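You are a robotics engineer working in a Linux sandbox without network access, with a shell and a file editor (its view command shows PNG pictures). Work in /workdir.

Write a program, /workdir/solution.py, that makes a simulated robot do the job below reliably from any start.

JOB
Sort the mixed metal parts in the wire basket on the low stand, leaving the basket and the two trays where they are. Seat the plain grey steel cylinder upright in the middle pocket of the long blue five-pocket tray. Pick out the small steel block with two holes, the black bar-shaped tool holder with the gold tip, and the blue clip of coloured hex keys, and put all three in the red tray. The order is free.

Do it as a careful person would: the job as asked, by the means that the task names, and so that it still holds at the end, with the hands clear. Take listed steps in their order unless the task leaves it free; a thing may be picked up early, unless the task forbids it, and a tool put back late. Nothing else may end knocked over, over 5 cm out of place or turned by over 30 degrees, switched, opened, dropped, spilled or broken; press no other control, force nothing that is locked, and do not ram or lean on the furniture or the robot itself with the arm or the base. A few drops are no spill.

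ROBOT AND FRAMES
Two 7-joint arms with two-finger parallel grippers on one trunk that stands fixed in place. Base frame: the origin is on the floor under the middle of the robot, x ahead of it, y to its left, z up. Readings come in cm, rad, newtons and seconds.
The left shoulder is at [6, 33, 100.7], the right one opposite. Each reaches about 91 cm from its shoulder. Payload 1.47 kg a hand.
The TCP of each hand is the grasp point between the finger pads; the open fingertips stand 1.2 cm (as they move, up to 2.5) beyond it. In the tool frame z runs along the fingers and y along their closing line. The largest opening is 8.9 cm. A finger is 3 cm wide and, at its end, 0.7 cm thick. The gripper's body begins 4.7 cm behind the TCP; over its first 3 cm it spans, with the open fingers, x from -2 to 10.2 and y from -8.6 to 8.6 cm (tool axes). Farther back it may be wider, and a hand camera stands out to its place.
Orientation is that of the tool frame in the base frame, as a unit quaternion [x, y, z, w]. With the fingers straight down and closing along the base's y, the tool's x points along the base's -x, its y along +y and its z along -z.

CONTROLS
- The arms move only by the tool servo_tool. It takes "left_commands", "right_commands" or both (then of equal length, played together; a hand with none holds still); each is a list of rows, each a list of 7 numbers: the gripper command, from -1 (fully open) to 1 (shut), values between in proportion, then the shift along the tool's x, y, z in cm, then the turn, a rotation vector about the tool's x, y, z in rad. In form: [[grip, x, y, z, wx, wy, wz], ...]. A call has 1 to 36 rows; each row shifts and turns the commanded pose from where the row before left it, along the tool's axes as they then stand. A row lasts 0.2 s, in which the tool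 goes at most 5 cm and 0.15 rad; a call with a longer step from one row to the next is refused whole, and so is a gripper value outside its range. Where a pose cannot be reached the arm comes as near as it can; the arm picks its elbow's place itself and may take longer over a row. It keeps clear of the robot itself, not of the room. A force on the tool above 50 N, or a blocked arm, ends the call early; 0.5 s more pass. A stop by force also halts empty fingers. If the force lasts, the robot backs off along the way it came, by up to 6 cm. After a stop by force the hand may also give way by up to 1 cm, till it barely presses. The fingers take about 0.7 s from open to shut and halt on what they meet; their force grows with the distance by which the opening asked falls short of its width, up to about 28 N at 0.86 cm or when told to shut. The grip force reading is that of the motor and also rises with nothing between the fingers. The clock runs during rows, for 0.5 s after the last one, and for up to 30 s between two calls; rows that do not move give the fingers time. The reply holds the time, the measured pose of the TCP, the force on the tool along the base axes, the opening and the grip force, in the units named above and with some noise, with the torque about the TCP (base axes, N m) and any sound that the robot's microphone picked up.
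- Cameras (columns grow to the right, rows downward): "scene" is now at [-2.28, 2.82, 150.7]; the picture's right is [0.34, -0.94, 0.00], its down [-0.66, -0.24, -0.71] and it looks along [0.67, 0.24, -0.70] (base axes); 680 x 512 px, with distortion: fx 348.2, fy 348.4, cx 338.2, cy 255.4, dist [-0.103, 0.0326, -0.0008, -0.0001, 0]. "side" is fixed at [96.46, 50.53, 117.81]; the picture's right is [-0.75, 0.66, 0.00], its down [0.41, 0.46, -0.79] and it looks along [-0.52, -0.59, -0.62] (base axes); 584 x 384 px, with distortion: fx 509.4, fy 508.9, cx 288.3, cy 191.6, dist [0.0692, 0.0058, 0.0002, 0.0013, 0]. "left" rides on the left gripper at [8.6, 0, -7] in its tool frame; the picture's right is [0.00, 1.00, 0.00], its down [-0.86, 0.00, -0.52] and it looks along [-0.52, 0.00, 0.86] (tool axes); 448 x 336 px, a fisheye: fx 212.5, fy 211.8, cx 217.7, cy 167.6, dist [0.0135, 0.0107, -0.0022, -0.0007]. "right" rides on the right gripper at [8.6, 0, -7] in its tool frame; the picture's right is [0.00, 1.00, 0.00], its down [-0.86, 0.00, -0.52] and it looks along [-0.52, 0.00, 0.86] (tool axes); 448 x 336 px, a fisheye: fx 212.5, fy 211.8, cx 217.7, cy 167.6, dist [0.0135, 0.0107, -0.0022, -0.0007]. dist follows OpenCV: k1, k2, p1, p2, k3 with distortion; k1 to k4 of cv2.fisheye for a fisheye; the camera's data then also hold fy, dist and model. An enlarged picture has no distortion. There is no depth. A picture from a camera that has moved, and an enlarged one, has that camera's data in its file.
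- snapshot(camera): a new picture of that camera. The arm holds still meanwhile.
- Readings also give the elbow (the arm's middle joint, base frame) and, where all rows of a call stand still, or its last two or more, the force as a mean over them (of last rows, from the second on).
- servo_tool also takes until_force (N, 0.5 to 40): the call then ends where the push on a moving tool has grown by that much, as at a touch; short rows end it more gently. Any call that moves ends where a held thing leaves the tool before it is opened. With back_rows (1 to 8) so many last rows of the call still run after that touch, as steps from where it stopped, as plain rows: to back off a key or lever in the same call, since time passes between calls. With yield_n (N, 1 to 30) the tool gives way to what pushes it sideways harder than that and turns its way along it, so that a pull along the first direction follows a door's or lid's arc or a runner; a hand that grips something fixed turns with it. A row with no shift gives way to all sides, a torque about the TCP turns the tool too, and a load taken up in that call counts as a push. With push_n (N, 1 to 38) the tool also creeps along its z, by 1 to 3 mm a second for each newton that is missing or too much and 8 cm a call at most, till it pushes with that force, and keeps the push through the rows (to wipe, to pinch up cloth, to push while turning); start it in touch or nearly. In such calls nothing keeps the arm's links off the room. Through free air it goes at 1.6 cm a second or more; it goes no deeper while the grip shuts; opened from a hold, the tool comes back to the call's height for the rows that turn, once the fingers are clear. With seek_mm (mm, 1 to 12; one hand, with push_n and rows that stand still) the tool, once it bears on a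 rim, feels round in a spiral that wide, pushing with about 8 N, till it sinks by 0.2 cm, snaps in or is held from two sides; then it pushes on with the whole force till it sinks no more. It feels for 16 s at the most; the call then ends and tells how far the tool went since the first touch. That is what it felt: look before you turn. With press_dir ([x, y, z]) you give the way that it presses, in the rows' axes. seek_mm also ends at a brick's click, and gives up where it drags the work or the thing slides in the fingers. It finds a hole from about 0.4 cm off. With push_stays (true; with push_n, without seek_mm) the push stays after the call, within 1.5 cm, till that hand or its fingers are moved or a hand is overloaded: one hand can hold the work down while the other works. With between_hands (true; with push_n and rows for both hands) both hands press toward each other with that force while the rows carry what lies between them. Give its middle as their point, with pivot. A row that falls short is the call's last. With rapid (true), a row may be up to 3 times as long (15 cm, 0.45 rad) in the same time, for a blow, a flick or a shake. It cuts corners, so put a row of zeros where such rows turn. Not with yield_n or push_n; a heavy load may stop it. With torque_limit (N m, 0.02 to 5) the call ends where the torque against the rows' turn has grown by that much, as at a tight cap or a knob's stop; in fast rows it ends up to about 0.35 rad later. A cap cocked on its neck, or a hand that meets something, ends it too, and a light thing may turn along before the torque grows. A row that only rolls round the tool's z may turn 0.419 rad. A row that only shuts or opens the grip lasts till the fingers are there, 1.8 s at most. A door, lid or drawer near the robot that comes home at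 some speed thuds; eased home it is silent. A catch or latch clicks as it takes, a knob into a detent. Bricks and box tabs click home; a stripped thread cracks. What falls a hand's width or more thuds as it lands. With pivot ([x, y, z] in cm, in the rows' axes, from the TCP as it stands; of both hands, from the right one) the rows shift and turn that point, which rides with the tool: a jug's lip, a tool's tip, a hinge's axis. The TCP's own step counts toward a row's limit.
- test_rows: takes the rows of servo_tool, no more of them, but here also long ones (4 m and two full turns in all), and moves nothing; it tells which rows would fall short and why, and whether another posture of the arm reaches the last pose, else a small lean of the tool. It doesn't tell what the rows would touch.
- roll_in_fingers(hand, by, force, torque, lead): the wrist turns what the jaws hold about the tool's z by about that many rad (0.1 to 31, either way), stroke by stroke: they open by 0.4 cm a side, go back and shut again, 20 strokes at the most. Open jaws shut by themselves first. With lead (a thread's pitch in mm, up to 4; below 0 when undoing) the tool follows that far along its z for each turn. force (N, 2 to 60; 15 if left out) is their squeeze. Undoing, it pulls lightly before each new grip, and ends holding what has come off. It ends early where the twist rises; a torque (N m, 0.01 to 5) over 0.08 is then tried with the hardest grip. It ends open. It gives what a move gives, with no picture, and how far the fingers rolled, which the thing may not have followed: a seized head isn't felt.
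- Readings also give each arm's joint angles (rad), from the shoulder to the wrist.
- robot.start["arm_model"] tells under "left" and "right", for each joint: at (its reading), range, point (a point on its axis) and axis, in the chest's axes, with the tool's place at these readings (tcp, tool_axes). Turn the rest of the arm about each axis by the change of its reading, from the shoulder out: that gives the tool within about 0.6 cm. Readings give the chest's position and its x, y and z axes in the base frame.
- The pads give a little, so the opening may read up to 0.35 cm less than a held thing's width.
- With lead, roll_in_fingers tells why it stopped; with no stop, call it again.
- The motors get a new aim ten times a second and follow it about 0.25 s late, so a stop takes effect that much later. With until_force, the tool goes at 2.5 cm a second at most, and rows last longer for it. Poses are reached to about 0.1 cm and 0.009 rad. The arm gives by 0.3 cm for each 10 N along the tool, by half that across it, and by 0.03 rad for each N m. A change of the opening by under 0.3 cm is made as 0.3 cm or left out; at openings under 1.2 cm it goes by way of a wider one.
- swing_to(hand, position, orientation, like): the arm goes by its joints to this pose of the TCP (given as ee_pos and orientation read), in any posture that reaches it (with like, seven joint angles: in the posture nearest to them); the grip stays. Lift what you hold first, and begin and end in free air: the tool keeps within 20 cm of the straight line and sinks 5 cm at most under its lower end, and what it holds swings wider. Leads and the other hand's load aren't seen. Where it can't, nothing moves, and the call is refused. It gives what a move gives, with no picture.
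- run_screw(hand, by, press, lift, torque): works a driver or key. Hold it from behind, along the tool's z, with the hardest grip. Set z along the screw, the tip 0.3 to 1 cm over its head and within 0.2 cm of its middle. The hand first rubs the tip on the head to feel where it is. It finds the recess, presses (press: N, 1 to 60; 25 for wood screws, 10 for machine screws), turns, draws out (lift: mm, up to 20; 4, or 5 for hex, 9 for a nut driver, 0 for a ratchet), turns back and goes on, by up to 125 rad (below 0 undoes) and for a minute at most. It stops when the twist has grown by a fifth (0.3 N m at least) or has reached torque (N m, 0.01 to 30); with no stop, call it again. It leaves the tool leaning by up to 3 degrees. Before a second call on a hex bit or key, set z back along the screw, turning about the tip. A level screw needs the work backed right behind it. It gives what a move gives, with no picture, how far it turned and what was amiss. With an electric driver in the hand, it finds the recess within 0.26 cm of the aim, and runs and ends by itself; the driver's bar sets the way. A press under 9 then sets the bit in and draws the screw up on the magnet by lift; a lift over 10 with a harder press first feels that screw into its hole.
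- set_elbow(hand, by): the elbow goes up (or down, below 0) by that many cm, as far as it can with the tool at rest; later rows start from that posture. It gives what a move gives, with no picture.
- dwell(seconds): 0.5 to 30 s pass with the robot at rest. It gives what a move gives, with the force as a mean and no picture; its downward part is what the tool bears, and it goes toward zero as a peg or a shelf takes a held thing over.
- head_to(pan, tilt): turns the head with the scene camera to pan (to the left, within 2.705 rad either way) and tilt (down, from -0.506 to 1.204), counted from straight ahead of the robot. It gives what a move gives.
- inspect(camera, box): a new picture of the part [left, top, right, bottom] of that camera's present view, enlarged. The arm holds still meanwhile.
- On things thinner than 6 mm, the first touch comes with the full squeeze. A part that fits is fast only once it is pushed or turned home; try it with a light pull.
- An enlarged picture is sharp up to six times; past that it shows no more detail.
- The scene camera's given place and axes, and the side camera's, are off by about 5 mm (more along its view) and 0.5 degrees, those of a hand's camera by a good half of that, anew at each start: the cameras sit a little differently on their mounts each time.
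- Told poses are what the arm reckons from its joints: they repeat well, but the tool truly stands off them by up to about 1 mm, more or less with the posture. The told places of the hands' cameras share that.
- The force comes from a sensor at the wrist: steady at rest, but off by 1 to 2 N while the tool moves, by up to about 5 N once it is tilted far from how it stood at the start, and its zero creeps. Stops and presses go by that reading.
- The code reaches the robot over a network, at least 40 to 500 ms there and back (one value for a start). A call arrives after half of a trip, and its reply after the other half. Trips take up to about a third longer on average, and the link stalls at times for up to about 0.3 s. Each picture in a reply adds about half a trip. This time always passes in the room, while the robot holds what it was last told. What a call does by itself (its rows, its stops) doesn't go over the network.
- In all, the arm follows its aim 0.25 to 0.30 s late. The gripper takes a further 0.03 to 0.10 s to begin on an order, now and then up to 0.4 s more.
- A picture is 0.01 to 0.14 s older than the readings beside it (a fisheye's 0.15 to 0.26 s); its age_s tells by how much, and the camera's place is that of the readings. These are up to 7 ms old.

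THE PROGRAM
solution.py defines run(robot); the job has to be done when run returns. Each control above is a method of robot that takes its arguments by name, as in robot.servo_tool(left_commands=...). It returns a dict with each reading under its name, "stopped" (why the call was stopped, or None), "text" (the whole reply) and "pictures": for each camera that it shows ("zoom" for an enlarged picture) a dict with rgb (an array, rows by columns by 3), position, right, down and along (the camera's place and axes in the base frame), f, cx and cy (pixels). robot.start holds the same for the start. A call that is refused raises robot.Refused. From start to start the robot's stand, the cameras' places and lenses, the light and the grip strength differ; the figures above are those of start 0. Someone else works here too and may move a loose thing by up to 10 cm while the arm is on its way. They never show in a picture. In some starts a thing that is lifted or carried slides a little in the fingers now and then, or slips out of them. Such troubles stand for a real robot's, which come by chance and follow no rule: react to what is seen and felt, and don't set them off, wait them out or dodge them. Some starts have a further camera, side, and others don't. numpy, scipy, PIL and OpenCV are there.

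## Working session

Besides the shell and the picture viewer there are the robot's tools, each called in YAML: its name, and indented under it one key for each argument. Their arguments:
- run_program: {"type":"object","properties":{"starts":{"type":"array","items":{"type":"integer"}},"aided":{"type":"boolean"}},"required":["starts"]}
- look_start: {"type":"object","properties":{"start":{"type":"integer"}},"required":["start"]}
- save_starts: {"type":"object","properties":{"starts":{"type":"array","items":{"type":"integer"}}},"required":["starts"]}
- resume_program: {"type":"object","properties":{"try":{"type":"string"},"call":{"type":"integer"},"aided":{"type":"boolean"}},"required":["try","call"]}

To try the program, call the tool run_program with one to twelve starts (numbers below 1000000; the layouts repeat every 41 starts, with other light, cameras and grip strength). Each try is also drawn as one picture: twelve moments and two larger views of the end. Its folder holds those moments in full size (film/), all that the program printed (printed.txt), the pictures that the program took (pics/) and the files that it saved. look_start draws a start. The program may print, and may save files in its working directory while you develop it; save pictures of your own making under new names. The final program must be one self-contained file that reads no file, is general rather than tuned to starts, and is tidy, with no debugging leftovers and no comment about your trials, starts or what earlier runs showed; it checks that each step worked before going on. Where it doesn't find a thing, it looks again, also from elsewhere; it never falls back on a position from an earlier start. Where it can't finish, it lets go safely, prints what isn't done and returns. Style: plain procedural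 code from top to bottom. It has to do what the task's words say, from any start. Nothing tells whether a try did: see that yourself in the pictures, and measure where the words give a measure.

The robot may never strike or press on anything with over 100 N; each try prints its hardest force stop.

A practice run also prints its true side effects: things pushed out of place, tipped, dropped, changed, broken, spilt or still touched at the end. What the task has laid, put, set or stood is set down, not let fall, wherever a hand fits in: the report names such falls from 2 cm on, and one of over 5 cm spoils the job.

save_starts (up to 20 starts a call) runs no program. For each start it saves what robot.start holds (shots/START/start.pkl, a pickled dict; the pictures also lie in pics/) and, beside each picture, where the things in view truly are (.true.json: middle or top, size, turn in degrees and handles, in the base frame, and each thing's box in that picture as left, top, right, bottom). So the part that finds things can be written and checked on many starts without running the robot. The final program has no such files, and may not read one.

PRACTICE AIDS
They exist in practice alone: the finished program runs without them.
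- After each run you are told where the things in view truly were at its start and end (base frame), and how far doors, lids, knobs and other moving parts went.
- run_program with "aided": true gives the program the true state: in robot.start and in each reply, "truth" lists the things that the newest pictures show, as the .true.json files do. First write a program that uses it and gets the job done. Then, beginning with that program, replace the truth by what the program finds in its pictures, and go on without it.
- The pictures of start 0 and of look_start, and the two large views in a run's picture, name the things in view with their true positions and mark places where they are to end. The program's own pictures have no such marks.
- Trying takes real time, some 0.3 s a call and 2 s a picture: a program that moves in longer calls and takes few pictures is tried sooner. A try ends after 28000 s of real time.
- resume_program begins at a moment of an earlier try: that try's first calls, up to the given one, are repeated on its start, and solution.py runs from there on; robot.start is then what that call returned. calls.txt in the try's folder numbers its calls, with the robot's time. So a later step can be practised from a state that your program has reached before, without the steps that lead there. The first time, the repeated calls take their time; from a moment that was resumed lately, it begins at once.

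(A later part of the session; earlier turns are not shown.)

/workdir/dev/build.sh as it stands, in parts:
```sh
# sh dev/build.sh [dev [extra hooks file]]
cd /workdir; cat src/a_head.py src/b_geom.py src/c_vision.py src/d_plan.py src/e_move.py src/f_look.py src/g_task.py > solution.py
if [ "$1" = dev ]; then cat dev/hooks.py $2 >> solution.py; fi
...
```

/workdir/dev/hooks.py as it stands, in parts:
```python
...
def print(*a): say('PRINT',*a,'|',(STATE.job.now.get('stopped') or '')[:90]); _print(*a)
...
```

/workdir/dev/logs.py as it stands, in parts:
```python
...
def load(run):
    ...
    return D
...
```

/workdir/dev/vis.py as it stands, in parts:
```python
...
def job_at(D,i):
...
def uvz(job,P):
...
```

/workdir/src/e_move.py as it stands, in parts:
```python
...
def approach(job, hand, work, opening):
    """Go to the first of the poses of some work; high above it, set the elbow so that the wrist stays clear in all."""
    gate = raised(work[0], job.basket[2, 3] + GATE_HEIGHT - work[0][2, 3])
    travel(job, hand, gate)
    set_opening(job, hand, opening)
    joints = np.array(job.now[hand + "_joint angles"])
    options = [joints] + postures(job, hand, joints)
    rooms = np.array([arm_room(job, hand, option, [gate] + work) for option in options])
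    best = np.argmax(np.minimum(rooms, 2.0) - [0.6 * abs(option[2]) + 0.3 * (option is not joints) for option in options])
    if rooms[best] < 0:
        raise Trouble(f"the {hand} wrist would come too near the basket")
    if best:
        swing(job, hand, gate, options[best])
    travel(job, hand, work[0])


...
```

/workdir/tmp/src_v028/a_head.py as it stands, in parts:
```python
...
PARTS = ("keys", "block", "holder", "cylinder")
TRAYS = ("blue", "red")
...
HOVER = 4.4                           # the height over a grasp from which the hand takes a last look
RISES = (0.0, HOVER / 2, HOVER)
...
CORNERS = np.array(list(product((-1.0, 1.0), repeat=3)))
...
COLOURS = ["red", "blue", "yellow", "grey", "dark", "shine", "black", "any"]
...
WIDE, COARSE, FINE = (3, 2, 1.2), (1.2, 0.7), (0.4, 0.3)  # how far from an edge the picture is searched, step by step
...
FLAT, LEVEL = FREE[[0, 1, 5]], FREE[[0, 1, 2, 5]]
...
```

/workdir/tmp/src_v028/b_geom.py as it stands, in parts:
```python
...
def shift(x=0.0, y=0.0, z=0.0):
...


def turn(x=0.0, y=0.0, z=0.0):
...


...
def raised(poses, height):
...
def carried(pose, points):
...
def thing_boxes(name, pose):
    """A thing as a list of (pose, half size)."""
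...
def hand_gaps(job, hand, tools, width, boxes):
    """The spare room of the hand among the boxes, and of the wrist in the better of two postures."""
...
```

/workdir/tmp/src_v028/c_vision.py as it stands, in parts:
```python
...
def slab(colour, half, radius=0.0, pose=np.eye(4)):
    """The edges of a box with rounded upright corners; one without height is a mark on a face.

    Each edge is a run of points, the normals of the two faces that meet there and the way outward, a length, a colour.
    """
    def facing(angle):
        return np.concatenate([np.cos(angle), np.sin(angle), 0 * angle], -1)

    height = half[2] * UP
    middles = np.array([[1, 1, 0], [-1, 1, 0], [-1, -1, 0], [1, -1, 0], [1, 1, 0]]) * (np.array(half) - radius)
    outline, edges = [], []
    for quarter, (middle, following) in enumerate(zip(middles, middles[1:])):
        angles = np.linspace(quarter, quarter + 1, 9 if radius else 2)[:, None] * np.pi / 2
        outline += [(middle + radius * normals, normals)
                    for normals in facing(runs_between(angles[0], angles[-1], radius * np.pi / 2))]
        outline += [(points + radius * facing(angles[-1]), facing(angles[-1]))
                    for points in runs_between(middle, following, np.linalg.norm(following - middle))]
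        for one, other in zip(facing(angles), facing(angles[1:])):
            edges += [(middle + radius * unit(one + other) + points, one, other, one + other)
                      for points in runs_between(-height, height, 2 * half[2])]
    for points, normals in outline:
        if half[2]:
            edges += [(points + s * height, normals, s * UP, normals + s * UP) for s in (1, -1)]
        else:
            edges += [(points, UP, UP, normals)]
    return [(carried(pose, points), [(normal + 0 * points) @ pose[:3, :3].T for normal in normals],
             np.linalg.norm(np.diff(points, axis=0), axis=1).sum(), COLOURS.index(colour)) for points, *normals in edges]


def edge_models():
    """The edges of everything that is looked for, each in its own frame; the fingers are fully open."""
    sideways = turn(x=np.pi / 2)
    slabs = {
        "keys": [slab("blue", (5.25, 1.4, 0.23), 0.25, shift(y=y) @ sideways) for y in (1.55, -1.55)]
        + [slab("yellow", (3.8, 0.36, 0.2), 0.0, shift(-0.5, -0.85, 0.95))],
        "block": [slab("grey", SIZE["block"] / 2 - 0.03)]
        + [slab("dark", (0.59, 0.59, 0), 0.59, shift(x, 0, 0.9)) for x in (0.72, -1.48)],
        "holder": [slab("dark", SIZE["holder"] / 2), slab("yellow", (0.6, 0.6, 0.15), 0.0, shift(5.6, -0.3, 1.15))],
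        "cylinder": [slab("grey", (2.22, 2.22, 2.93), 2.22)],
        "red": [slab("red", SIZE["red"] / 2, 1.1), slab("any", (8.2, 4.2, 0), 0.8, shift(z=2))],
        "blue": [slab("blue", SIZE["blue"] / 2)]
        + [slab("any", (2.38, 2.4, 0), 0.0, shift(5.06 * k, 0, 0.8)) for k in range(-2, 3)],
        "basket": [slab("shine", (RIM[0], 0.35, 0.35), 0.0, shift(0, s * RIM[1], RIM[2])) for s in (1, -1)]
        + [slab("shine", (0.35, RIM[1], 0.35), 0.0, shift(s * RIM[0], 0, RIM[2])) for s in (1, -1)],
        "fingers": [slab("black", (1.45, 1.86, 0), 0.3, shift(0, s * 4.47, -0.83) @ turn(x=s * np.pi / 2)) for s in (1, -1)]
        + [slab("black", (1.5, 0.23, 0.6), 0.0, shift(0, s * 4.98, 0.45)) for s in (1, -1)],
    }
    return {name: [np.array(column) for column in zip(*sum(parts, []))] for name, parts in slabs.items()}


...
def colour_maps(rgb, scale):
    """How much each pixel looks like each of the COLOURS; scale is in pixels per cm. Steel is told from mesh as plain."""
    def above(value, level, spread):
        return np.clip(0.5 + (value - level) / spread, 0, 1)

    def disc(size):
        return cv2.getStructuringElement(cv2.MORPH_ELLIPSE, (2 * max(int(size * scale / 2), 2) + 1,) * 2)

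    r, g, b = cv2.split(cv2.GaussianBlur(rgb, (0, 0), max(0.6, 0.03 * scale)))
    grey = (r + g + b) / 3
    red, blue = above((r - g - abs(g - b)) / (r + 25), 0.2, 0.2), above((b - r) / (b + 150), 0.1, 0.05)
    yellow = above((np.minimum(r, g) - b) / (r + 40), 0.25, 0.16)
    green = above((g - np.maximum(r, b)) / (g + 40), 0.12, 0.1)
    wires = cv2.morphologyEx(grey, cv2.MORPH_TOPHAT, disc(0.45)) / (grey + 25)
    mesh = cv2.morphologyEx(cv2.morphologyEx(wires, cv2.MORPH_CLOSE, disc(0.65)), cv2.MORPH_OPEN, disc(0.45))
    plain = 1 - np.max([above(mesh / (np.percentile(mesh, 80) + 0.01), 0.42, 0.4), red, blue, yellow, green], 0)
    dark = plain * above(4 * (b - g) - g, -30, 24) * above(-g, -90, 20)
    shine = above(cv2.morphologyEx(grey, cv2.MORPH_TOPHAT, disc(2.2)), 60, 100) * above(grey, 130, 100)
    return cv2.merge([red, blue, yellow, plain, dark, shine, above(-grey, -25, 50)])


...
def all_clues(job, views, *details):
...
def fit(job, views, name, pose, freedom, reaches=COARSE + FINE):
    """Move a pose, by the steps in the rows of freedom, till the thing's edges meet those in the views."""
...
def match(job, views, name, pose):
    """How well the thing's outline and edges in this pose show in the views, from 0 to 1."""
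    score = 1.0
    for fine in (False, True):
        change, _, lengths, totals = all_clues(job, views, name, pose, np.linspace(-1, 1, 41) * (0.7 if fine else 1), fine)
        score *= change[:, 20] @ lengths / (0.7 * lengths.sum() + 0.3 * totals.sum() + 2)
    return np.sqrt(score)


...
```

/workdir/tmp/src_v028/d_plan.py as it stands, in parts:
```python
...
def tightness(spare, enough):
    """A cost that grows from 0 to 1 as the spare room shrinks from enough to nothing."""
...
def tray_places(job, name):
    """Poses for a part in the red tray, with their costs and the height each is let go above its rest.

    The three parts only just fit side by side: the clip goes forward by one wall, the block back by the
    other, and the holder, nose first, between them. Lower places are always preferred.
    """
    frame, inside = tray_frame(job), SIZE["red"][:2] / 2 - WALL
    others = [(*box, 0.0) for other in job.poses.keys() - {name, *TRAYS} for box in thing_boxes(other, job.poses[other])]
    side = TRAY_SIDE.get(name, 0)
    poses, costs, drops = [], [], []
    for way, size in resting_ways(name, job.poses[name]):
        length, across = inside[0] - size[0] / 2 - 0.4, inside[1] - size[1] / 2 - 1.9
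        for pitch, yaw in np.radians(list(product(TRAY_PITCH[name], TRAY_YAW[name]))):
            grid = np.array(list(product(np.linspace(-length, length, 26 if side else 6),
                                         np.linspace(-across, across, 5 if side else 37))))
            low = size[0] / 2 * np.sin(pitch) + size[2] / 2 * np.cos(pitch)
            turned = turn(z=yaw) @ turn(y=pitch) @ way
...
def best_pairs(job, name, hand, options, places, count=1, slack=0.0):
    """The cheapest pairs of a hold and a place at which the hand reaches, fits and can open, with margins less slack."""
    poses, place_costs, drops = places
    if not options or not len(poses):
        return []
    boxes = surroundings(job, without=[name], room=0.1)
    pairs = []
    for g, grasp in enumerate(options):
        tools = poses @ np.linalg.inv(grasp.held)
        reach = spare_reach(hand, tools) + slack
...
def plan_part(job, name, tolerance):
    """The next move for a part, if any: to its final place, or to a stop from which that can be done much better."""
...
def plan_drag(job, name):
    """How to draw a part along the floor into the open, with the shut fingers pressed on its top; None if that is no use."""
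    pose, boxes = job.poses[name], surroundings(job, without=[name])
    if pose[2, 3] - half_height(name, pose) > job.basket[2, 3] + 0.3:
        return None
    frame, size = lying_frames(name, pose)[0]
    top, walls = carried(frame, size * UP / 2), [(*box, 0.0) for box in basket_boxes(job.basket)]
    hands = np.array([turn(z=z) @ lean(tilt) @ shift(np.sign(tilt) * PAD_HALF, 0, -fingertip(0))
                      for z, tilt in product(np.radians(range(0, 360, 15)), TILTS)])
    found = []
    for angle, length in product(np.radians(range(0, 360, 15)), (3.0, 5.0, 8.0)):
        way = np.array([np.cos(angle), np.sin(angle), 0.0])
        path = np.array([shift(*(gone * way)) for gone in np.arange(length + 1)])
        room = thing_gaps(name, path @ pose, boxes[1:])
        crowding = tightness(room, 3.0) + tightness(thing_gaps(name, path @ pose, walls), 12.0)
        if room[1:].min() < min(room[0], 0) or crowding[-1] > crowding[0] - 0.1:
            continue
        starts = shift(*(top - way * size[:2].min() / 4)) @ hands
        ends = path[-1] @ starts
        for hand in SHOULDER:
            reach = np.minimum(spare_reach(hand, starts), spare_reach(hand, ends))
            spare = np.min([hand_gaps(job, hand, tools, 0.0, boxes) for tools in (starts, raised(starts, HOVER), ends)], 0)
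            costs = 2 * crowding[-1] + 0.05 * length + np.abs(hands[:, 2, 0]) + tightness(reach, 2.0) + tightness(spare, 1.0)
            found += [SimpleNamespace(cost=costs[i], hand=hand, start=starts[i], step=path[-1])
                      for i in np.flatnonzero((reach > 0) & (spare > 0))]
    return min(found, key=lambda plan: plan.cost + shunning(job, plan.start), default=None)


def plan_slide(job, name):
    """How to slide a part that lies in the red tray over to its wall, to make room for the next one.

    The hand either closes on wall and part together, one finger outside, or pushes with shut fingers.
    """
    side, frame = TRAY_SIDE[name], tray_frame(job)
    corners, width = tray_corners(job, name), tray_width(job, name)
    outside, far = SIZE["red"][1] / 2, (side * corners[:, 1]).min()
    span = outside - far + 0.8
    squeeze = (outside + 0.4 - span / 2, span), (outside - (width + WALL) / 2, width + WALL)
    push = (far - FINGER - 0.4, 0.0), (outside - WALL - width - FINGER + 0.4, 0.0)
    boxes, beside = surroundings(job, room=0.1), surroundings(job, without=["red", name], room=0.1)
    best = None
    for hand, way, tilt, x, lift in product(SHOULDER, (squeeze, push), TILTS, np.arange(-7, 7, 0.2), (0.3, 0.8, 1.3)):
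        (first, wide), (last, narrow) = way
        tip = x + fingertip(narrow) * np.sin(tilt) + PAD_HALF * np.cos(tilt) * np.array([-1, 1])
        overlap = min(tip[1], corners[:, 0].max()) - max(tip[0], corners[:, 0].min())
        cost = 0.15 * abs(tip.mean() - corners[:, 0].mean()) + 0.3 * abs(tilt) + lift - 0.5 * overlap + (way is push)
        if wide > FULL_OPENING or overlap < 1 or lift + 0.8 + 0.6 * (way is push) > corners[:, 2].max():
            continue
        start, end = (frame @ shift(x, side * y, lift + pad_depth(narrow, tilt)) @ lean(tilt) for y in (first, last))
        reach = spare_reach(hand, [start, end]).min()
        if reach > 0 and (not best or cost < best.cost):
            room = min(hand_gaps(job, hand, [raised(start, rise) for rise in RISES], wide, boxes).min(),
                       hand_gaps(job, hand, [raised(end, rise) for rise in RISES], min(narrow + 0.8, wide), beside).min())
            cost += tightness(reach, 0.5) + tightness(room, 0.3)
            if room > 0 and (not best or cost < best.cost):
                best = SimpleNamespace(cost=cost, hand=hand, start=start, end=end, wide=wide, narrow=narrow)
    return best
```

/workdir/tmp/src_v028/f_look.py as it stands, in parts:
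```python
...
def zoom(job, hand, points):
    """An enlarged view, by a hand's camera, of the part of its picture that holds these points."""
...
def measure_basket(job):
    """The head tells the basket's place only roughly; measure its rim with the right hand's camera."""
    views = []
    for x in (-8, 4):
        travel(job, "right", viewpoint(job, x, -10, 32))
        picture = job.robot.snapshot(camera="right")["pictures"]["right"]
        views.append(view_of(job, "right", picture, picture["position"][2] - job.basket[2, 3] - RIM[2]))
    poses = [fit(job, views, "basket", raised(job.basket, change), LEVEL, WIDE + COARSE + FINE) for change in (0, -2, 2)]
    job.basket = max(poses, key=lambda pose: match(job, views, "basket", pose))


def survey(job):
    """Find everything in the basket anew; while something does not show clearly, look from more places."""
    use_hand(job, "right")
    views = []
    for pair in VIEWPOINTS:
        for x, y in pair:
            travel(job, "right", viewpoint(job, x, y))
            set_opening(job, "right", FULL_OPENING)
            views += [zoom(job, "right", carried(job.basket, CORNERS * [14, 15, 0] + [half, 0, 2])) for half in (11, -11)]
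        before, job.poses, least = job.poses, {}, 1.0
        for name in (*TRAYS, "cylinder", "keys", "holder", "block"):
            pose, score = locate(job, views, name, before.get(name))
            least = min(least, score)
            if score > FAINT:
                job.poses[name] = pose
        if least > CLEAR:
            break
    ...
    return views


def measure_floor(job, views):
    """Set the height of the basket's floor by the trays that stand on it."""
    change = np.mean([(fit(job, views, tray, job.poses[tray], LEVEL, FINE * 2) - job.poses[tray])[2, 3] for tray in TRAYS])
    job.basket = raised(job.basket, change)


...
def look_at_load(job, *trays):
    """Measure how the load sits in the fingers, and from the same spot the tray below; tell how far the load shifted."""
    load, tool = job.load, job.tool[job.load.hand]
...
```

```bash
cd /workdir && python3 - <<'E'
def sub(p,pairs):
    s=open(p).read()
    for a,b in pairs:
        assert s.count(a)==1,(p,a); s=s.replace(a,b)
    open(p,'w').write(s)
sub('src/c_vision.py',[
('''             np.linalg.norm(np.diff(points, axis=0), axis=1).sum(), COLOURS.index(colour)) for points, *normals in edges]''',
 '''             np.linalg.norm(np.diff(points, axis=0), axis=1).sum(), COLOURS.index(colour))
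            for points, *normals in edges]'''),
('''        "fingers": [slab("black", (1.45, 1.86, 0), 0.3, shift(0, s * 4.47, -0.83) @ turn(x=s * np.pi / 2)) for s in (1, -1)]
''','''        "fingers": [slab("black", (1.45, 1.86, 0), 0.3, shift(0, s * 4.47, -0.83) @ turn(x=s * np.pi / 2))
                    for s in (1, -1)]
'''),
('''"""How much each pixel looks like each of the COLOURS; scale is in pixels per cm. Steel is told from mesh as plain."""''',
 '''"""How much each pixel looks like each of the COLOURS, at scale pixels per cm; steel is plainer than mesh."""'''),
('''        change, _, lengths, totals = all_clues(job, views, name, pose, np.linspace(-1, 1, 41) * (0.7 if fine else 1), fine)
''','''        offsets = np.linspace(-1, 1, 41) * (0.7 if fine else 1)
        change, _, lengths, totals = all_clues(job, views, name, pose, offsets, fine)
''')])
sub('src/d_plan.py',[
('''    others = [(*box, 0.0) for other in job.poses.keys() - {name, *TRAYS} for box in thing_boxes(other, job.poses[other])]
''','''    others = [(*box, 0.0) for other in PARTS if other != name and other in job.poses
              for box in thing_boxes(other, job.poses[other])]
'''),
('''"""The cheapest pairs of a hold and a place at which the hand reaches, fits and can open, with margins less slack."""''',
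 '''"""The cheapest pairs of a hold and a place where the hand reaches, fits and can open; slack eases the margins."""'''),
('''"""How to draw a part along the floor into the open, with the shut fingers pressed on its top; None if that is no use."""''',
 '''"""How to draw a part along the floor into the open with shut fingers pressed on its top, if that is of use."""'''),
('''            spare = np.min([hand_gaps(job, hand, tools, 0.0, boxes) for tools in (starts, raised(starts, HOVER), ends)], 0)
            costs = 2 * crowding[-1] + 0.05 * length + np.abs(hands[:, 2, 0]) + tightness(reach, 2.0) + tightness(spare, 1.0)
''','''            spare = np.min([hand_gaps(job, hand, tools, 0.0, boxes)
                            for tools in (starts, raised(starts, HOVER), ends)], 0)
            costs = 2 * crowding[-1] + 0.05 * length + np.abs(hands[:, 2, 0])
            costs += tightness(reach, 2.0) + tightness(spare, 1.0)
'''),
('''            room = min(hand_gaps(job, hand, [raised(start, rise) for rise in RISES], wide, boxes).min(),
                       hand_gaps(job, hand, [raised(end, rise) for rise in RISES], min(narrow + 0.8, wide), beside).min())
''','''            way_in, way_out = ([raised(tool, rise) for rise in RISES] for tool in (start, end))
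            room = min(hand_gaps(job, hand, way_in, wide, boxes).min(),
                       hand_gaps(job, hand, way_out, min(narrow + 0.8, wide), beside).min())
''')])
sub('src/e_move.py',[
('''    best = np.argmax(np.minimum(rooms, 2.0) - [0.6 * abs(option[2]) + 0.3 * (option is not joints) for option in options])
''','''    costs = [0.6 * abs(option[2]) + 0.3 * (option is not joints) for option in options]
    best = np.argmax(np.minimum(rooms, 2.0) - costs)
''')])
sub('src/f_look.py',[
('''    poses = [fit(job, views, "basket", raised(job.basket, change), LEVEL, WIDE + COARSE + FINE) for change in (0, -2, 2)]
''','''    poses = [fit(job, views, "basket", raised(job.basket, rise), LEVEL, WIDE + COARSE + FINE) for rise in (0, -2, 2)]
'''),
('''            views += [zoom(job, "right", carried(job.basket, CORNERS * [14, 15, 0] + [half, 0, 2])) for half in (11, -11)]
''','''            for half in (11, -11):
                views.append(zoom(job, "right", carried(job.basket, CORNERS * [14, 15, 0] + [half, 0, 2])))
'''),
('''    change = np.mean([(fit(job, views, tray, job.poses[tray], LEVEL, FINE * 2) - job.poses[tray])[2, 3] for tray in TRAYS])
    job.basket = raised(job.basket, change)
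''','''    changes = [(fit(job, views, tray, job.poses[tray], LEVEL, FINE * 2) - job.poses[tray])[2, 3] for tray in TRAYS]
    job.basket = raised(job.basket, np.mean(changes))
'''),
('''"""Measure how the load sits in the fingers, and from the same spot the tray below; tell how far the load shifted."""''',
 '''"""Measure how the load sits in the fingers and, from the same spot, the tray below; tell how far it shifted."""''')])
E
sh dev/build.sh; awk 'length>120 {print FILENAME":"FNR": "length}' src/*.py; export OMP_NUM_THREADS=1; cat > tmp/smoke.py <<'E'
exec(open('/workdir/dev/vis.py').read())
D=load('028_start54')
for k,name in ((63,'keys'),(91,'block')):
    job=job_at(D,k+1); r=plan_slide(job,name); print(r and (r.hand,uvz(job,r.start),r.wide))
job=job_at(D,97); r,_=plan_part(job,'holder',0.7); print(r.cost,uvz(job,r.tool))
D=load('027_start42'); job=job_at(D,76); r=plan_drag(job,'block'); print(r.hand,uvz(job,r.start))
E
python3 tmp/smoke.py; cp -r src tmp/src_v034
```

```text
('right', '(u-9.1 v-1.0 z3.6 az45 t35)', np.float64(6.652155431303989))
('right', '(u-8.5 v-5.6 z3.6 az44 t19)', 0.0)
2.5812079181667125 (u-11.6 v-5.6 z5.5 az42 t17)
right (u-6.0 v-4.4 z5.5 az75 t19)
```

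run_program:
  starts: [200,201,202,203,204,205,206,207,208,209,210,211]

```text
start 200: the program ran to its end; ended at 723 s after 293 calls; force stops 0; side effects: none; picture: runs/034_start200/film.png
truly, at the start (base frame, cm): steel blank middle [67.7, 20.7, 56.8], turned 135.0 degrees; blue tray third pocket top [75.0, 2.7, 54.2], turned -135.0 degrees; spare chuck jaw middle [63.4, 2.3, 54.7], turned 135.0 degrees; reject tray middle [82.0, -4.2, 55.8], turned -135.0 degrees; turning tool holder middle [62.1, 13.7, 55.0], turned 135.0 degrees; hex key set middle [73.3, 12.3, 55.2], turned 135.0 degrees; bright parts basket middle [74.0, 3.1, 64.1], turned 135.0 degrees; stand mat middle [71.8, 9.9, 52.7], its own corners [[109.8, 5.3, 53.1], [69.7, 44.7, 48.4], [36.8, 11.5, 47.6], [76.1, -27.8, 53.1]], 96% lying open; pocket tray middle [75.0, 2.7, 54.6], turned -135.0 degrees
truly, at the end (base frame, cm): steel blank middle [74.6, 3.1, 57.2], turned 153.0 degrees; blue tray third pocket top [74.5, 3.2, 54.2], turned -135.0 degrees; spare chuck jaw middle [81.0, -9.7, 55.1], turned 136.0 degrees; reject tray middle [82.2, -4.3, 55.8], turned -134.0 degrees; turning tool holder middle [81.6, -5.7, 55.4], turned 132.0 degrees; hex key set middle [82.3, -0.8, 55.6], turned -134.0 degrees
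Trouble: the tool holder has slipped from the fingers
All four parts are in their places.

start 201: the program ran to its end; ended at 558 s after 251 calls; force stops 0; side effects: none; picture: runs/034_start201/film.png
truly, at the start (base frame, cm): steel blank middle [64.1, 17.2, 56.8], turned 135.0 degrees; blue tray third pocket top [71.5, -0.8, 54.2], turned -135.0 degrees; spare chuck jaw middle [59.9, -1.2, 54.7], turned 135.0 degrees; reject tray middle [78.5, -7.8, 55.8], turned -135.0 degrees; turning tool holder middle [58.6, 10.2, 55.0], turned 135.0 degrees; hex key set middle [69.8, 8.7, 55.2], turned 135.0 degrees
truly, at the end (base frame, cm): steel blank middle [71.4, -0.7, 57.2], turned 136.0 degrees; blue tray third pocket top [71.4, -0.7, 54.2], turned -135.0 degrees; spare chuck jaw middle [77.0, -13.2, 55.1], turned 135.0 degrees; reject tray middle [78.4, -7.7, 55.8], turned -135.0 degrees; turning tool holder middle [77.5, -9.2, 55.4], turned 132.0 degrees; hex key set middle [78.6, -4.0, 55.6], turned -135.0 degrees
All four parts are in their places.

start 202: the program ran to its end; ended at 629 s after 279 calls; force stops 0; side effects: none; picture: runs/034_start202/film.png
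truly, at the start (base frame, cm): steel blank middle [64.1, 17.2, 56.8], turned 135.0 degrees; blue tray third pocket top [71.5, -0.8, 54.2], turned -135.0 degrees; spare chuck jaw middle [59.9, -1.2, 54.7], turned 135.0 degrees; reject tray middle [78.5, -7.8, 55.8], turned -135.0 degrees; turning tool holder middle [58.6, 10.2, 55.0], turned 135.0 degrees; hex key set middle [69.8, 8.7, 55.2], turned 135.0 degrees; stand mat middle [68.3, 6.4, 52.7], its own corners [[106.3, 1.7, 53.1], [66.1, 41.2, 48.4], [33.3, 7.9, 47.6], [72.6, -31.3, 53.1]], 96% lying open; bright parts basket middle [70.5, -0.5, 64.1], turned 135.0 degrees
truly, at the end (base frame, cm): steel blank middle [71.4, -0.8, 57.2], turned 142.0 degrees; blue tray third pocket top [71.4, -0.7, 54.2], turned -135.0 degrees; spare chuck jaw middle [76.7, -12.9, 55.1], turned 134.0 degrees; reject tray middle [78.2, -7.5, 55.8], turned -136.0 degrees; turning tool holder middle [77.2, -9.0, 55.4], turned 129.0 degrees; hex key set middle [78.5, -3.8, 55.6], turned 44.0 degrees
Trouble: the hex key clip has slipped from the fingers
Trouble: the left hand was stopped on its way
All four parts are in their places.

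start 203: the program ran to its end; ended at 710 s after 270 calls; force stops 0; side effects: none; picture: runs/034_start203/film.png
truly, at the start (base frame, cm): steel blank middle [64.1, 17.2, 56.8], turned 135.0 degrees; blue tray third pocket top [71.5, -0.8, 54.2], turned -135.0 degrees; spare chuck jaw middle [59.9, -1.2, 54.7], turned 135.0 degrees; reject tray middle [78.5, -7.8, 55.8], turned -135.0 degrees; turning tool holder middle [58.6, 10.2, 55.0], turned 135.0 degrees; hex key set middle [69.8, 8.7, 55.2], turned 135.0 degrees; bright parts basket middle [70.5, -0.5, 64.1], turned 135.0 degrees; stand mat middle [68.3, 6.4, 52.7], its own corners [[106.3, 1.7, 53.1], [66.1, 41.2, 48.4], [33.3, 7.9, 47.6], [72.6, -31.3, 53.1]], 96% lying open; pocket tray middle [71.5, -0.8, 54.6], turned -135.0 degrees
truly, at the end (base frame, cm): steel blank middle [71.5, -0.8, 57.2], turned 137.0 degrees; blue tray third pocket top [71.5, -0.8, 54.2], turned -135.0 degrees; spare chuck jaw middle [77.1, -13.3, 55.1], turned 136.0 degrees; reject tray middle [78.4, -7.8, 55.8], turned -134.0 degrees; turning tool holder middle [80.0, -6.8, 55.4], turned 135.0 degrees; hex key set middle [78.4, -4.4, 55.6], turned -134.0 degrees
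All four parts are in their places.

start 204: the program ran to its end; ended at 691 s after 293 calls; force stops 0; side effects: none; picture: runs/034_start204/film.png
truly, at the start (base frame, cm): steel blank middle [64.1, 17.2, 56.8], turned 135.0 degrees; blue tray third pocket top [71.5, -0.8, 54.2], turned -135.0 degrees; spare chuck jaw middle [59.9, -1.2, 54.7], turned 135.0 degrees; reject tray middle [78.5, -7.8, 55.8], turned -135.0 degrees; turning tool holder middle [58.6, 10.2, 55.0], turned 135.0 degrees; hex key set middle [69.8, 8.7, 55.2], turned 135.0 degrees; bright parts basket middle [70.5, -0.5, 64.1], turned 135.0 degrees; pocket tray middle [71.5, -0.8, 54.6], turned -135.0 degrees; stand mat middle [68.3, 6.4, 52.7], its own corners [[106.3, 1.7, 53.1], [66.1, 41.2, 48.4], [33.3, 7.9, 47.6], [72.6, -31.3, 53.1]], 96% lying open
truly, at the end (base frame, cm): steel blank middle [71.5, -0.8, 57.2], turned 137.0 degrees; blue tray third pocket top [71.5, -0.8, 54.2], turned -135.0 degrees; spare chuck jaw middle [77.0, -13.4, 55.1], turned 134.0 degrees; reject tray middle [78.5, -7.8, 55.8], turned -135.0 degrees; turning tool holder middle [77.8, -9.4, 55.4], turned 130.0 degrees; hex key set middle [78.9, -4.1, 55.6], turned -136.0 degrees
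Trouble: the hex key clip has slipped from the fingers
Trouble: the steel block has slipped from the fingers
All four parts are in their places.

start 205: the program ran to its end; ended at 657 s after 287 calls; force stops 0; side effects: none; picture: runs/034_start205/film.png
truly, at the start (base frame, cm): steel blank middle [60.6, 20.7, 56.8], turned 135.0 degrees; blue tray third pocket top [67.9, 2.7, 54.2], turned -135.0 degrees; spare chuck jaw middle [56.4, 2.3, 54.7], turned 135.0 degrees; reject tray middle [75.0, -4.2, 55.8], turned -135.0 degrees; turning tool holder middle [55.0, 13.7, 55.0], turned 135.0 degrees; hex key set middle [66.2, 12.3, 55.2], turned 135.0 degrees; bright parts basket middle [67.0, 3.1, 64.1], turned 135.0 degrees; pocket tray middle [67.9, 2.7, 54.6], turned -135.0 degrees; stand mat middle [64.7, 9.9, 52.7], its own corners [[102.7, 5.3, 53.1], [62.6, 44.7, 48.4], [29.8, 11.5, 47.6], [69.1, -27.8, 53.1]], 96% lying open
truly, at the end (base frame, cm): steel blank middle [68.0, 2.9, 57.2], turned 135.0 degrees; blue tray third pocket top [68.0, 2.9, 54.2], turned -135.0 degrees; spare chuck jaw middle [73.7, -9.5, 55.1], turned 135.0 degrees; reject tray middle [75.0, -4.0, 55.8], turned -135.0 degrees; turning tool holder middle [74.1, -5.6, 55.4], turned 132.0 degrees; hex key set middle [75.4, -0.3, 55.6], turned -135.0 degrees
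Trouble: the steel block has slipped from the fingers
Trouble: the tool holder has slipped from the fingers
All four parts are in their places.

start 206: the program ran to its end; ended at 548 s after 240 calls; force stops 0; side effects: none; picture: runs/034_start206/film.png
truly, at the start (base frame, cm): steel blank middle [67.7, 13.7, 56.8], turned 135.0 degrees; blue tray third pocket top [75.0, -4.3, 54.2], turned -135.0 degrees; spare chuck jaw middle [63.4, -4.7, 54.7], turned 135.0 degrees; reject tray middle [82.0, -11.3, 55.8], turned -135.0 degrees; turning tool holder middle [62.1, 6.7, 55.0], turned 135.0 degrees; hex key set middle [73.3, 5.2, 55.2], turned 135.0 degrees; stand mat middle [71.8, 2.9, 52.7], its own corners [[109.8, -1.8, 53.1], [69.7, 37.7, 48.4], [36.8, 4.4, 47.6], [76.1, -34.9, 53.1]], 96% lying open; bright parts basket middle [74.0, -4.0, 64.1], turned 135.0 degrees
truly, at the end (base frame, cm): steel blank middle [75.1, -4.3, 57.2], turned 139.0 degrees; blue tray third pocket top [75.0, -4.3, 54.2], turned -135.0 degrees; spare chuck jaw middle [80.7, -17.0, 55.1], turned 136.0 degrees; reject tray middle [82.1, -11.5, 55.8], turned -134.0 degrees; turning tool holder middle [81.2, -13.0, 55.3], turned 132.0 degrees; hex key set middle [82.2, -7.9, 55.6], turned -134.0 degrees
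All four parts are in their places.

start 207: the program ran to its end; ended at 700 s after 314 calls; force stops 0; side effects: none; picture: runs/034_start207/film.png
truly, at the start (base frame, cm): steel blank middle [67.7, 20.7, 56.8], turned 135.0 degrees; blue tray third pocket top [75.0, 2.7, 54.2], turned -135.0 degrees; spare chuck jaw middle [63.4, 2.3, 54.7], turned 135.0 degrees; reject tray middle [82.0, -4.2, 55.8], turned -135.0 degrees; turning tool holder middle [62.1, 13.7, 55.0], turned 135.0 degrees; hex key set middle [73.3, 12.3, 55.2], turned 135.0 degrees; bright parts basket middle [74.0, 3.1, 64.1], turned 135.0 degrees; pocket tray middle [75.0, 2.7, 54.6], turned -135.0 degrees
truly, at the end (base frame, cm): steel blank middle [75.0, 2.8, 57.2], turned 137.0 degrees; blue tray third pocket top [74.9, 2.8, 54.2], turned -135.0 degrees; spare chuck jaw middle [80.6, -9.6, 55.1], turned 135.0 degrees; reject tray middle [81.8, -4.2, 55.8], turned -135.0 degrees; turning tool holder middle [81.0, -5.7, 55.4], turned 135.0 degrees; hex key set middle [82.0, -0.7, 55.6], turned -135.0 degrees
All four parts are in their places.

start 208: the program ran to its end; ended at 541 s after 230 calls; force stops 0; side effects: none; picture: runs/034_start208/film.png
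truly, at the start (base frame, cm): steel blank middle [64.1, 17.2, 56.8], turned 135.0 degrees; blue tray third pocket top [71.5, -0.8, 54.2], turned -135.0 degrees; spare chuck jaw middle [59.9, -1.2, 54.7], turned 135.0 degrees; reject tray middle [78.5, -7.8, 55.8], turned -135.0 degrees; turning tool holder middle [58.6, 10.2, 55.0], turned 135.0 degrees; hex key set middle [69.8, 8.7, 55.2], turned 135.0 degrees; bright parts basket middle [70.5, -0.5, 64.1], turned 135.0 degrees; pocket tray middle [71.5, -0.8, 54.6], turned -135.0 degrees; stand mat middle [68.3, 6.4, 52.7], its own corners [[106.3, 1.7, 53.1], [66.1, 41.2, 48.4], [33.3, 7.9, 47.6], [72.6, -31.3, 53.1]], 96% lying open
truly, at the end (base frame, cm): steel blank middle [71.4, -0.6, 57.2], turned 140.0 degrees; blue tray third pocket top [71.4, -0.7, 54.2], turned -135.0 degrees; spare chuck jaw middle [77.3, -13.3, 55.1], turned 136.0 degrees; reject tray middle [78.5, -7.9, 55.8], turned -134.0 degrees; turning tool holder middle [77.8, -9.3, 55.4], turned 132.0 degrees; hex key set middle [78.8, -4.1, 55.6], turned 46.0 degrees
All four parts are in their places.

start 209: the program ran to its end; ended at 646 s after 264 calls; force stops 0; side effects: none; picture: runs/034_start209/film.png
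truly, at the start (base frame, cm): steel blank middle [60.6, 20.7, 56.8], turned 135.0 degrees; blue tray third pocket top [67.9, 2.7, 54.2], turned -135.0 degrees; spare chuck jaw middle [56.4, 2.3, 54.7], turned 135.0 degrees; reject tray middle [75.0, -4.2, 55.8], turned -135.0 degrees; turning tool holder middle [55.0, 13.7, 55.0], turned 135.0 degrees; hex key set middle [66.2, 12.3, 55.2], turned 135.0 degrees; bright parts basket middle [67.0, 3.1, 64.1], turned 135.0 degrees; stand mat middle [64.7, 9.9, 52.7], its own corners [[102.7, 5.3, 53.1], [62.6, 44.7, 48.4], [29.8, 11.5, 47.6], [69.1, -27.8, 53.1]], 96% lying open; pocket tray middle [67.9, 2.7, 54.6], turned -135.0 degrees
truly, at the end (base frame, cm): steel blank middle [68.0, 2.9, 57.2], turned 138.0 degrees; blue tray third pocket top [67.9, 2.8, 54.2], turned -135.0 degrees; spare chuck jaw middle [73.6, -9.6, 55.1], turned 137.0 degrees; reject tray middle [74.7, -4.1, 55.8], turned -133.0 degrees; turning tool holder middle [73.9, -5.6, 55.2], turned 130.0 degrees; hex key set middle [74.9, -0.4, 55.6], turned 47.0 degrees
Trouble: the hex key clip has slipped from the fingers
Trouble: the tool holder has slipped from the fingers
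All four parts are in their places.

start 210: the program ran to its end; ended at 577 s after 248 calls; force stops 0; side effects: none; picture: runs/034_start210/film.png
truly, at the start (base frame, cm): steel blank middle [67.7, 13.7, 56.8], turned 135.0 degrees; blue tray third pocket top [75.0, -4.3, 54.2], turned -135.0 degrees; spare chuck jaw middle [63.4, -4.7, 54.7], turned 135.0 degrees; reject tray middle [82.0, -11.3, 55.8], turned -135.0 degrees; turning tool holder middle [62.1, 6.7, 55.0], turned 135.0 degrees; hex key set middle [73.3, 5.2, 55.2], turned 135.0 degrees; stand mat middle [71.8, 2.9, 52.7], its own corners [[109.8, -1.8, 53.1], [69.7, 37.7, 48.4], [36.8, 4.4, 47.6], [76.1, -34.9, 53.1]], 96% lying open; bright parts basket middle [74.0, -4.0, 64.1], turned 135.0 degrees; pocket tray middle [75.0, -4.3, 54.6], turned -135.0 degrees
truly, at the end (base frame, cm): steel blank middle [75.0, -4.4, 57.2], turned 136.0 degrees; blue tray third pocket top [74.9, -4.4, 54.2], turned -135.0 degrees; spare chuck jaw middle [81.0, -17.0, 55.1], turned 136.0 degrees; reject tray middle [82.2, -11.5, 55.8], turned -134.0 degrees; turning tool holder middle [81.3, -13.2, 55.4], turned 132.0 degrees; hex key set middle [82.3, -8.0, 55.6], turned -134.0 degrees
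All four parts are in their places.

start 211: the program ran to its end; ended at 764 s after 298 calls; force stops 0; side effects: none; picture: runs/034_start211/film.png
truly, at the start (base frame, cm): steel blank middle [67.7, 20.7, 56.8], turned 135.0 degrees; blue tray third pocket top [75.0, 2.7, 54.2], turned -135.0 degrees; spare chuck jaw middle [63.4, 2.3, 54.7], turned 135.0 degrees; reject tray middle [82.0, -4.2, 55.8], turned -135.0 degrees; turning tool holder middle [62.1, 13.7, 55.0], turned 135.0 degrees; hex key set middle [73.3, 12.3, 55.2], turned 135.0 degrees; bright parts basket middle [74.0, 3.1, 64.1], turned 135.0 degrees; pocket tray middle [75.0, 2.7, 54.6], turned -135.0 degrees; stand mat middle [71.8, 9.9, 52.7], its own corners [[109.8, 5.3, 53.1], [69.7, 44.7, 48.4], [36.8, 11.5, 47.6], [76.1, -27.8, 53.1]], 96% lying open
truly, at the end (base frame, cm): steel blank middle [75.0, 2.6, 57.2], turned 148.0 degrees; blue tray third pocket top [75.0, 2.7, 54.2], turned -135.0 degrees; spare chuck jaw middle [81.0, -10.0, 55.1], turned 136.0 degrees; reject tray middle [82.3, -4.5, 55.8], turned -134.0 degrees; turning tool holder middle [81.5, -6.1, 55.4], turned 132.0 degrees; hex key set middle [82.2, -1.1, 55.6], turned -134.0 degrees
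Trouble: the left wrist would come too near the basket
All four parts are in their places.
```

```bash
cd /workdir && cp solution.py tmp/solution_034_12of12.py; ls runs/034_start202/pics | tail -6; cat > tmp/endsf.py <<'E'
import sys,glob,json,cv2,numpy as np
ims=[]
for r in sys.argv[1:]:
    fs=sorted(glob.glob(f'/workdir/runs/{r}/pics/*zoom*.png'))[-4:]
    best=None
    for f in fs:
        im=cv2.imread(f); b,g,rr=[im[...,i].astype(int) for i in range(3)]
        m=((rr-g>50)&(rr-b>50)).astype(np.uint8)
        if best is None or m.sum()>best[0]: best=(m.sum(),im,m)
    _,im,m=best; ys,xs=np.nonzero(m); cx,cy=int(np.median(xs)),int(np.median(ys)); h=int(1.35*(np.percentile(ys,99)-np.percentile(ys,1))/2)+20
    im=cv2.copyMakeBorder(im,400,400,400,400,0)[cy+400-h:cy+400+h,cx+400-int(1.3*h):cx+400+int(.7*h)]
    im=cv2.resize(im,(300,300)); cv2.putText(im,r.split('start')[1],(4,20),0,.7,(0,255,255),2); ims.append(im)
while len(ims)%6: ims.append(ims[0]*0)
cv2.imwrite('/workdir/tmp/m.png',np.vstack([np.hstack(ims[i:i+6]) for i in range(0,len(ims),6)]))
E
python3 tmp/endsf.py $(ls runs | grep ^034_); cat runs/034_start202/printed.txt; sed -n '48,90p' runs/034_start202/calls.txt | tr '\n' ';'
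```

```text
313_zoom.json
313_zoom.png
316_zoom.json
316_zoom.png
317_zoom.json
317_zoom.png
Trouble: the hex key clip has slipped from the fingers
Trouble: the left hand was stopped on its way
All four parts are in their places.
48 92.3 s swing_to;49 97.4 s servo_tool;50 99.0 s servo_tool;51 101.8 s servo_tool;52 104.4 s servo_tool;53 104.5 s inspect;54 108.0 s servo_tool;55 109.5 s servo_tool;56 110.9 s servo_tool;57 111.0 s inspect;58 113.7 s servo_tool;59 117.9 s servo_tool;60 118.1 s inspect;61 120.8 s servo_tool;62 122.2 s servo_tool;63 124.0 s servo_tool;64 125.9 s servo_tool;65 127.7 s servo_tool;66 129.6 s servo_tool;67 132.6 s servo_tool;68 135.5 s swing_to;69 140.0 s servo_tool;70 141.3 s servo_tool;71 141.4 s inspect;72 141.6 s inspect;73 144.1 s servo_tool;74 145.3 s servo_tool;75 145.4 s inspect;76 145.6 s inspect;77 163.9 s servo_tool;78 165.5 s servo_tool;79 167.8 s swing_to;80 170.0 s servo_tool;81 172.4 s servo_tool;82 172.5 s inspect;83 175.9 s servo_tool;84 177.6 s servo_tool;85 179.3 s servo_tool;86 180.9 s dwell;87 182.7 s servo_tool;88 185.6 s servo_tool;89 188.4 s swing_to;90 193.7 s servo_tool;
```

View /workdir/tmp/m.png

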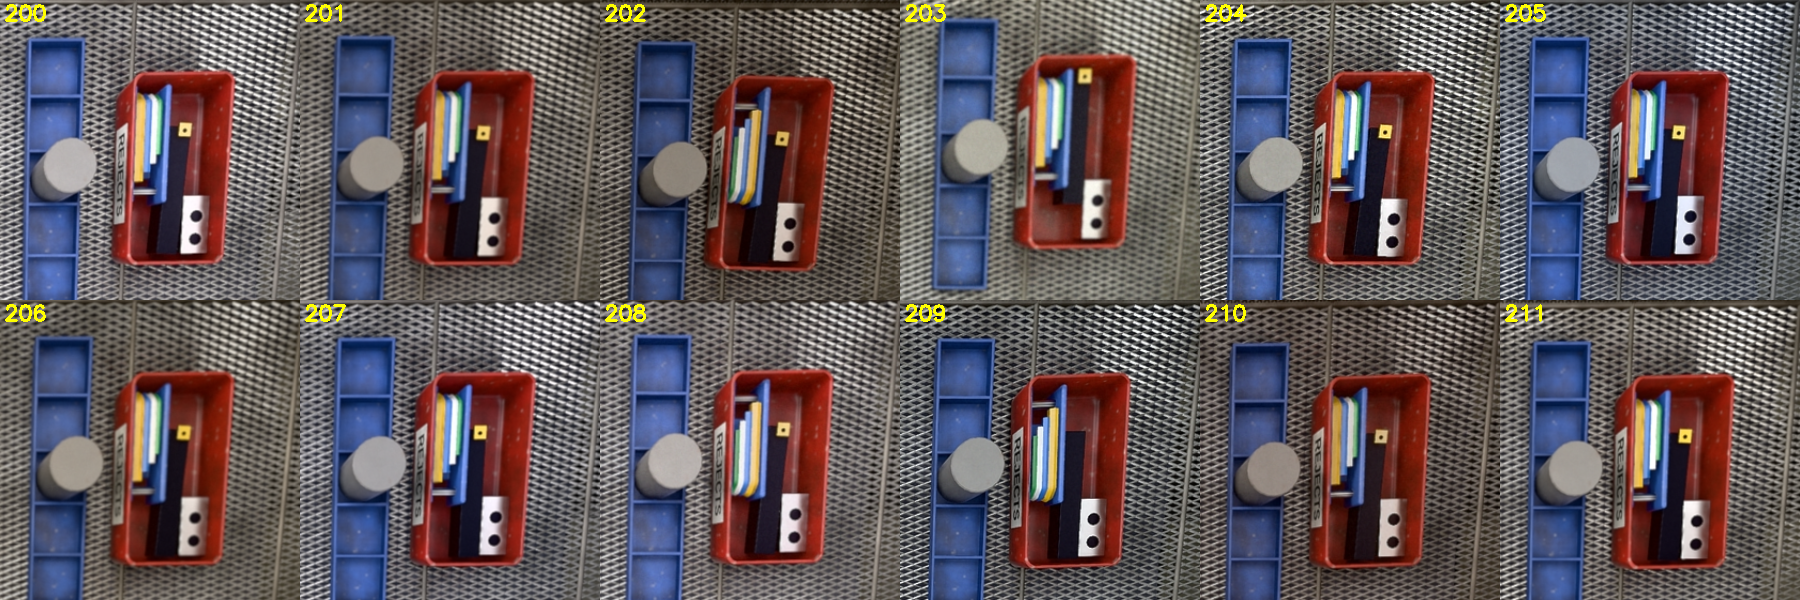

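```bash
cd /workdir && sed -n '90,135p' runs/034_start202/calls.txt | tr '\n' ';'; echo; grep -n dwell runs/034_start202/calls.txt runs/034_start211/calls.txt; grep -h "slipped" runs/02[1-8]_*/printed.txt runs/034_*/printed.txt | sort | uniq -c
```

```text
90 193.7 s servo_tool;91 195.5 s servo_tool;92 195.6 s inspect;93 195.8 s inspect;94 198.3 s servo_tool;95 199.6 s servo_tool;96 199.7 s inspect;97 199.9 s inspect;98 216.8 s servo_tool;99 218.4 s servo_tool;100 220.1 s swing_to;101 222.4 s servo_tool;102 224.8 s servo_tool;103 224.9 s inspect;104 228.3 s servo_tool;105 229.7 s servo_tool;106 231.2 s servo_tool;107 231.3 s inspect;108 233.8 s servo_tool;109 242.0 s servo_tool;110 242.1 s inspect;111 243.4 s inspect;112 247.3 s servo_tool;113 249.6 s servo_tool;114 251.0 s servo_tool;115 252.9 s servo_tool;116 256.4 s servo_tool;117 258.0 s servo_tool;118 258.1 s inspect;119 258.3 s inspect;120 260.8 s servo_tool;121 262.1 s servo_tool;122 262.2 s inspect;123 262.4 s inspect;124 276.4 s servo_tool;125 277.9 s servo_tool;126 280.2 s servo_tool;127 282.5 s servo_tool;128 282.6 s inspect;129 286.7 s servo_tool;130 291.4 s servo_tool;131 292.8 s servo_tool;132 294.7 s servo_tool;133 298.4 s servo_tool;134 300.0 s servo_tool;135 300.1 s inspect;
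runs/034_start202/calls.txt:86:86 180.9 s dwell
runs/034_start202/calls.txt:234:234 534.0 s dwell
runs/034_start211/calls.txt:253:253 655.3 s dwell
     10 Trouble: the hex key clip has slipped from the fingers
     16 Trouble: the steel block has slipped from the fingers
      1 Trouble: the steel cylinder has slipped from the fingers
     10 Trouble: the tool holder has slipped from the fingers
```

```bash
cd /workdir && sed -n '215,279p' runs/034_start202/calls.txt | sed 's/servo_tool/s/' | tr '\n' ';'; echo; ls runs/034_start202/pics/*.png | tail -22 | xargs -n1 basename | tr '\n' ' '; cat > solution.py <<'E'
def run(robot):
    print(robot.start["text"][:1800])
    robot.snapshot(camera="left")
    robot.snapshot(camera="scene")
E
```

```text
215 492.1 s inspect;216 494.7 s s;217 495.9 s s;218 496.0 s inspect;219 496.2 s inspect;220 507.8 s s;221 510.1 s swing_to;222 514.4 s s;223 515.8 s s;224 518.3 s swing_to;225 520.6 s s;226 522.4 s s;227 522.5 s inspect;228 525.6 s s;229 527.3 s s;230 528.9 s s;231 529.0 s inspect;232 530.6 s s;233 532.4 s s;234 534.0 s dwell;235 535.9 s s;236 538.5 s s;237 540.9 s swing_to;238 541.9 s s;239 542.7 s swing_to;240 547.2 s s;241 548.6 s s;242 548.7 s inspect;243 548.9 s inspect;244 551.4 s s;245 552.7 s s;246 552.8 s inspect;247 553.1 s inspect;248 564.3 s s;249 565.7 s swing_to;250 570.0 s s;251 571.6 s s;252 573.4 s swing_to;253 575.7 s s;254 577.6 s s;255 577.7 s inspect;256 580.8 s s;257 582.7 s s;258 584.1 s s;259 584.2 s inspect;260 585.7 s s;261 594.1 s s;262 594.2 s inspect;263 594.8 s inspect;264 597.3 s s;265 599.2 s s;266 600.7 s s;267 602.5 s s;268 605.4 s s;269 608.0 s swing_to;270 612.5 s s;271 613.7 s s;272 613.8 s inspect;273 614.0 s inspect;274 616.5 s s;275 617.8 s s;276 617.9 s inspect;277 618.0 s inspect;278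 627.9 s s;279 629.5 s swing_to;
238_zoom.png 239_zoom.png 243_zoom.png 244_zoom.png 250_zoom.png 251_zoom.png 254_zoom.png 255_zoom.png 264_zoom.png 268_zoom.png 280_zoom.png 281_zoom.png 284_zoom.png 285_zoom.png 294_zoom.png 298_zoom.png 302_zoom.png 303_zoom.png 312_zoom.png 313_zoom.png 316_zoom.png 317_zoom.png 
```

resume_program:
  try: "034_start202"
  call: 233

```text
start 202: the program ran to its end; ended at 533 s after 2 calls; force stops 0; side effects: none; picture: runs/035_start202/film.png
truly, at the start (base frame, cm): steel blank middle [64.1, 17.2, 56.8], turned 135.0 degrees; blue tray third pocket top [71.5, -0.8, 54.2], turned -135.0 degrees; spare chuck jaw middle [59.9, -1.2, 54.7], turned 135.0 degrees; reject tray middle [78.5, -7.8, 55.8], turned -135.0 degrees; turning tool holder middle [58.6, 10.2, 55.0], turned 135.0 degrees; hex key set middle [69.8, 8.7, 55.2], turned 135.0 degrees; stand mat middle [68.3, 6.4, 52.7], its own corners [[106.3, 1.7, 53.1], [66.1, 41.2, 48.4], [33.3, 7.9, 47.6], [72.6, -31.3, 53.1]], 96% lying open; bright parts basket middle [70.5, -0.5, 64.1], turned 135.0 degrees
truly, at the end (base frame, cm): steel blank middle [64.9, 15.9, 56.8], turned 139.0 degrees; blue tray third pocket top [71.4, -0.7, 54.2], turned -135.0 degrees; spare chuck jaw middle [76.7, -12.8, 55.1], turned 134.0 degrees; reject tray middle [78.2, -7.5, 55.8], turned -136.0 degrees; turning tool holder middle [77.2, -9.0, 55.4], turned 129.0 degrees; hex key set middle [78.5, -3.8, 55.6], turned 44.0 degrees; stand mat middle [68.3, 6.4, 52.8], its own corners [[106.3, 1.7, 53.1], [66.1, 41.2, 48.4], [33.3, 7.9, 47.6], [72.6, -31.3, 53.1]], 96% lying open; bright parts basket middle [70.4, -0.4, 64.1], turned 135.0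 degrees; pocket tray middle [71.4, -0.7, 54.6], turned -135.0 degrees
time: 532.4
left_ee_pos: [64.83, 15.27, 63.01]
left_orientation: [0.991, -0.022, 0.133, 0.001]
left_force: [-0.3, -0.6, -0.3]
left_ft_torque: [0.08, -0.06, 0.02]
left_width: 4.55
left_gripper_force: 0.0
left_joint angles: [0.881, 1.127, -0.586, 1.669, 1.133, 0.407, -0.436]
left_elbow: [26.31, 12.99, 109.31]
right_ee_pos: [42.02, -32.97, 92.04]
right_orientation: [1.0, -0.002, 0.001, 0.0]
right_force: [0.4, 0.1, 0.1]
right_ft_torque: [-0.04, 0.06, 0.02]
right_width: 8.84
right_gripper_force: 0.0
right_joint angles: [0.002, -0.314, 0.0, 2.501, 0.0, 0.953, 0.003]
right_elbow: [2.01, -33.0, 130.2]
left joints allow a turn about the tool's z of: [4.014, -3.491]
chest position: [0.01, -0.01, 100.7]
chest axes: [[1.0, 0.0, 0.0], [0.0, 1.0, 0.0], [0.0, 0.0, 1.0]]
head pan, tilt: [-0.002, 0.902]
stopped in row 2 (left hand): the force on the tool changed by as much as was asked; the commanded pose now lies on the row's line, as far along as the tool got
```

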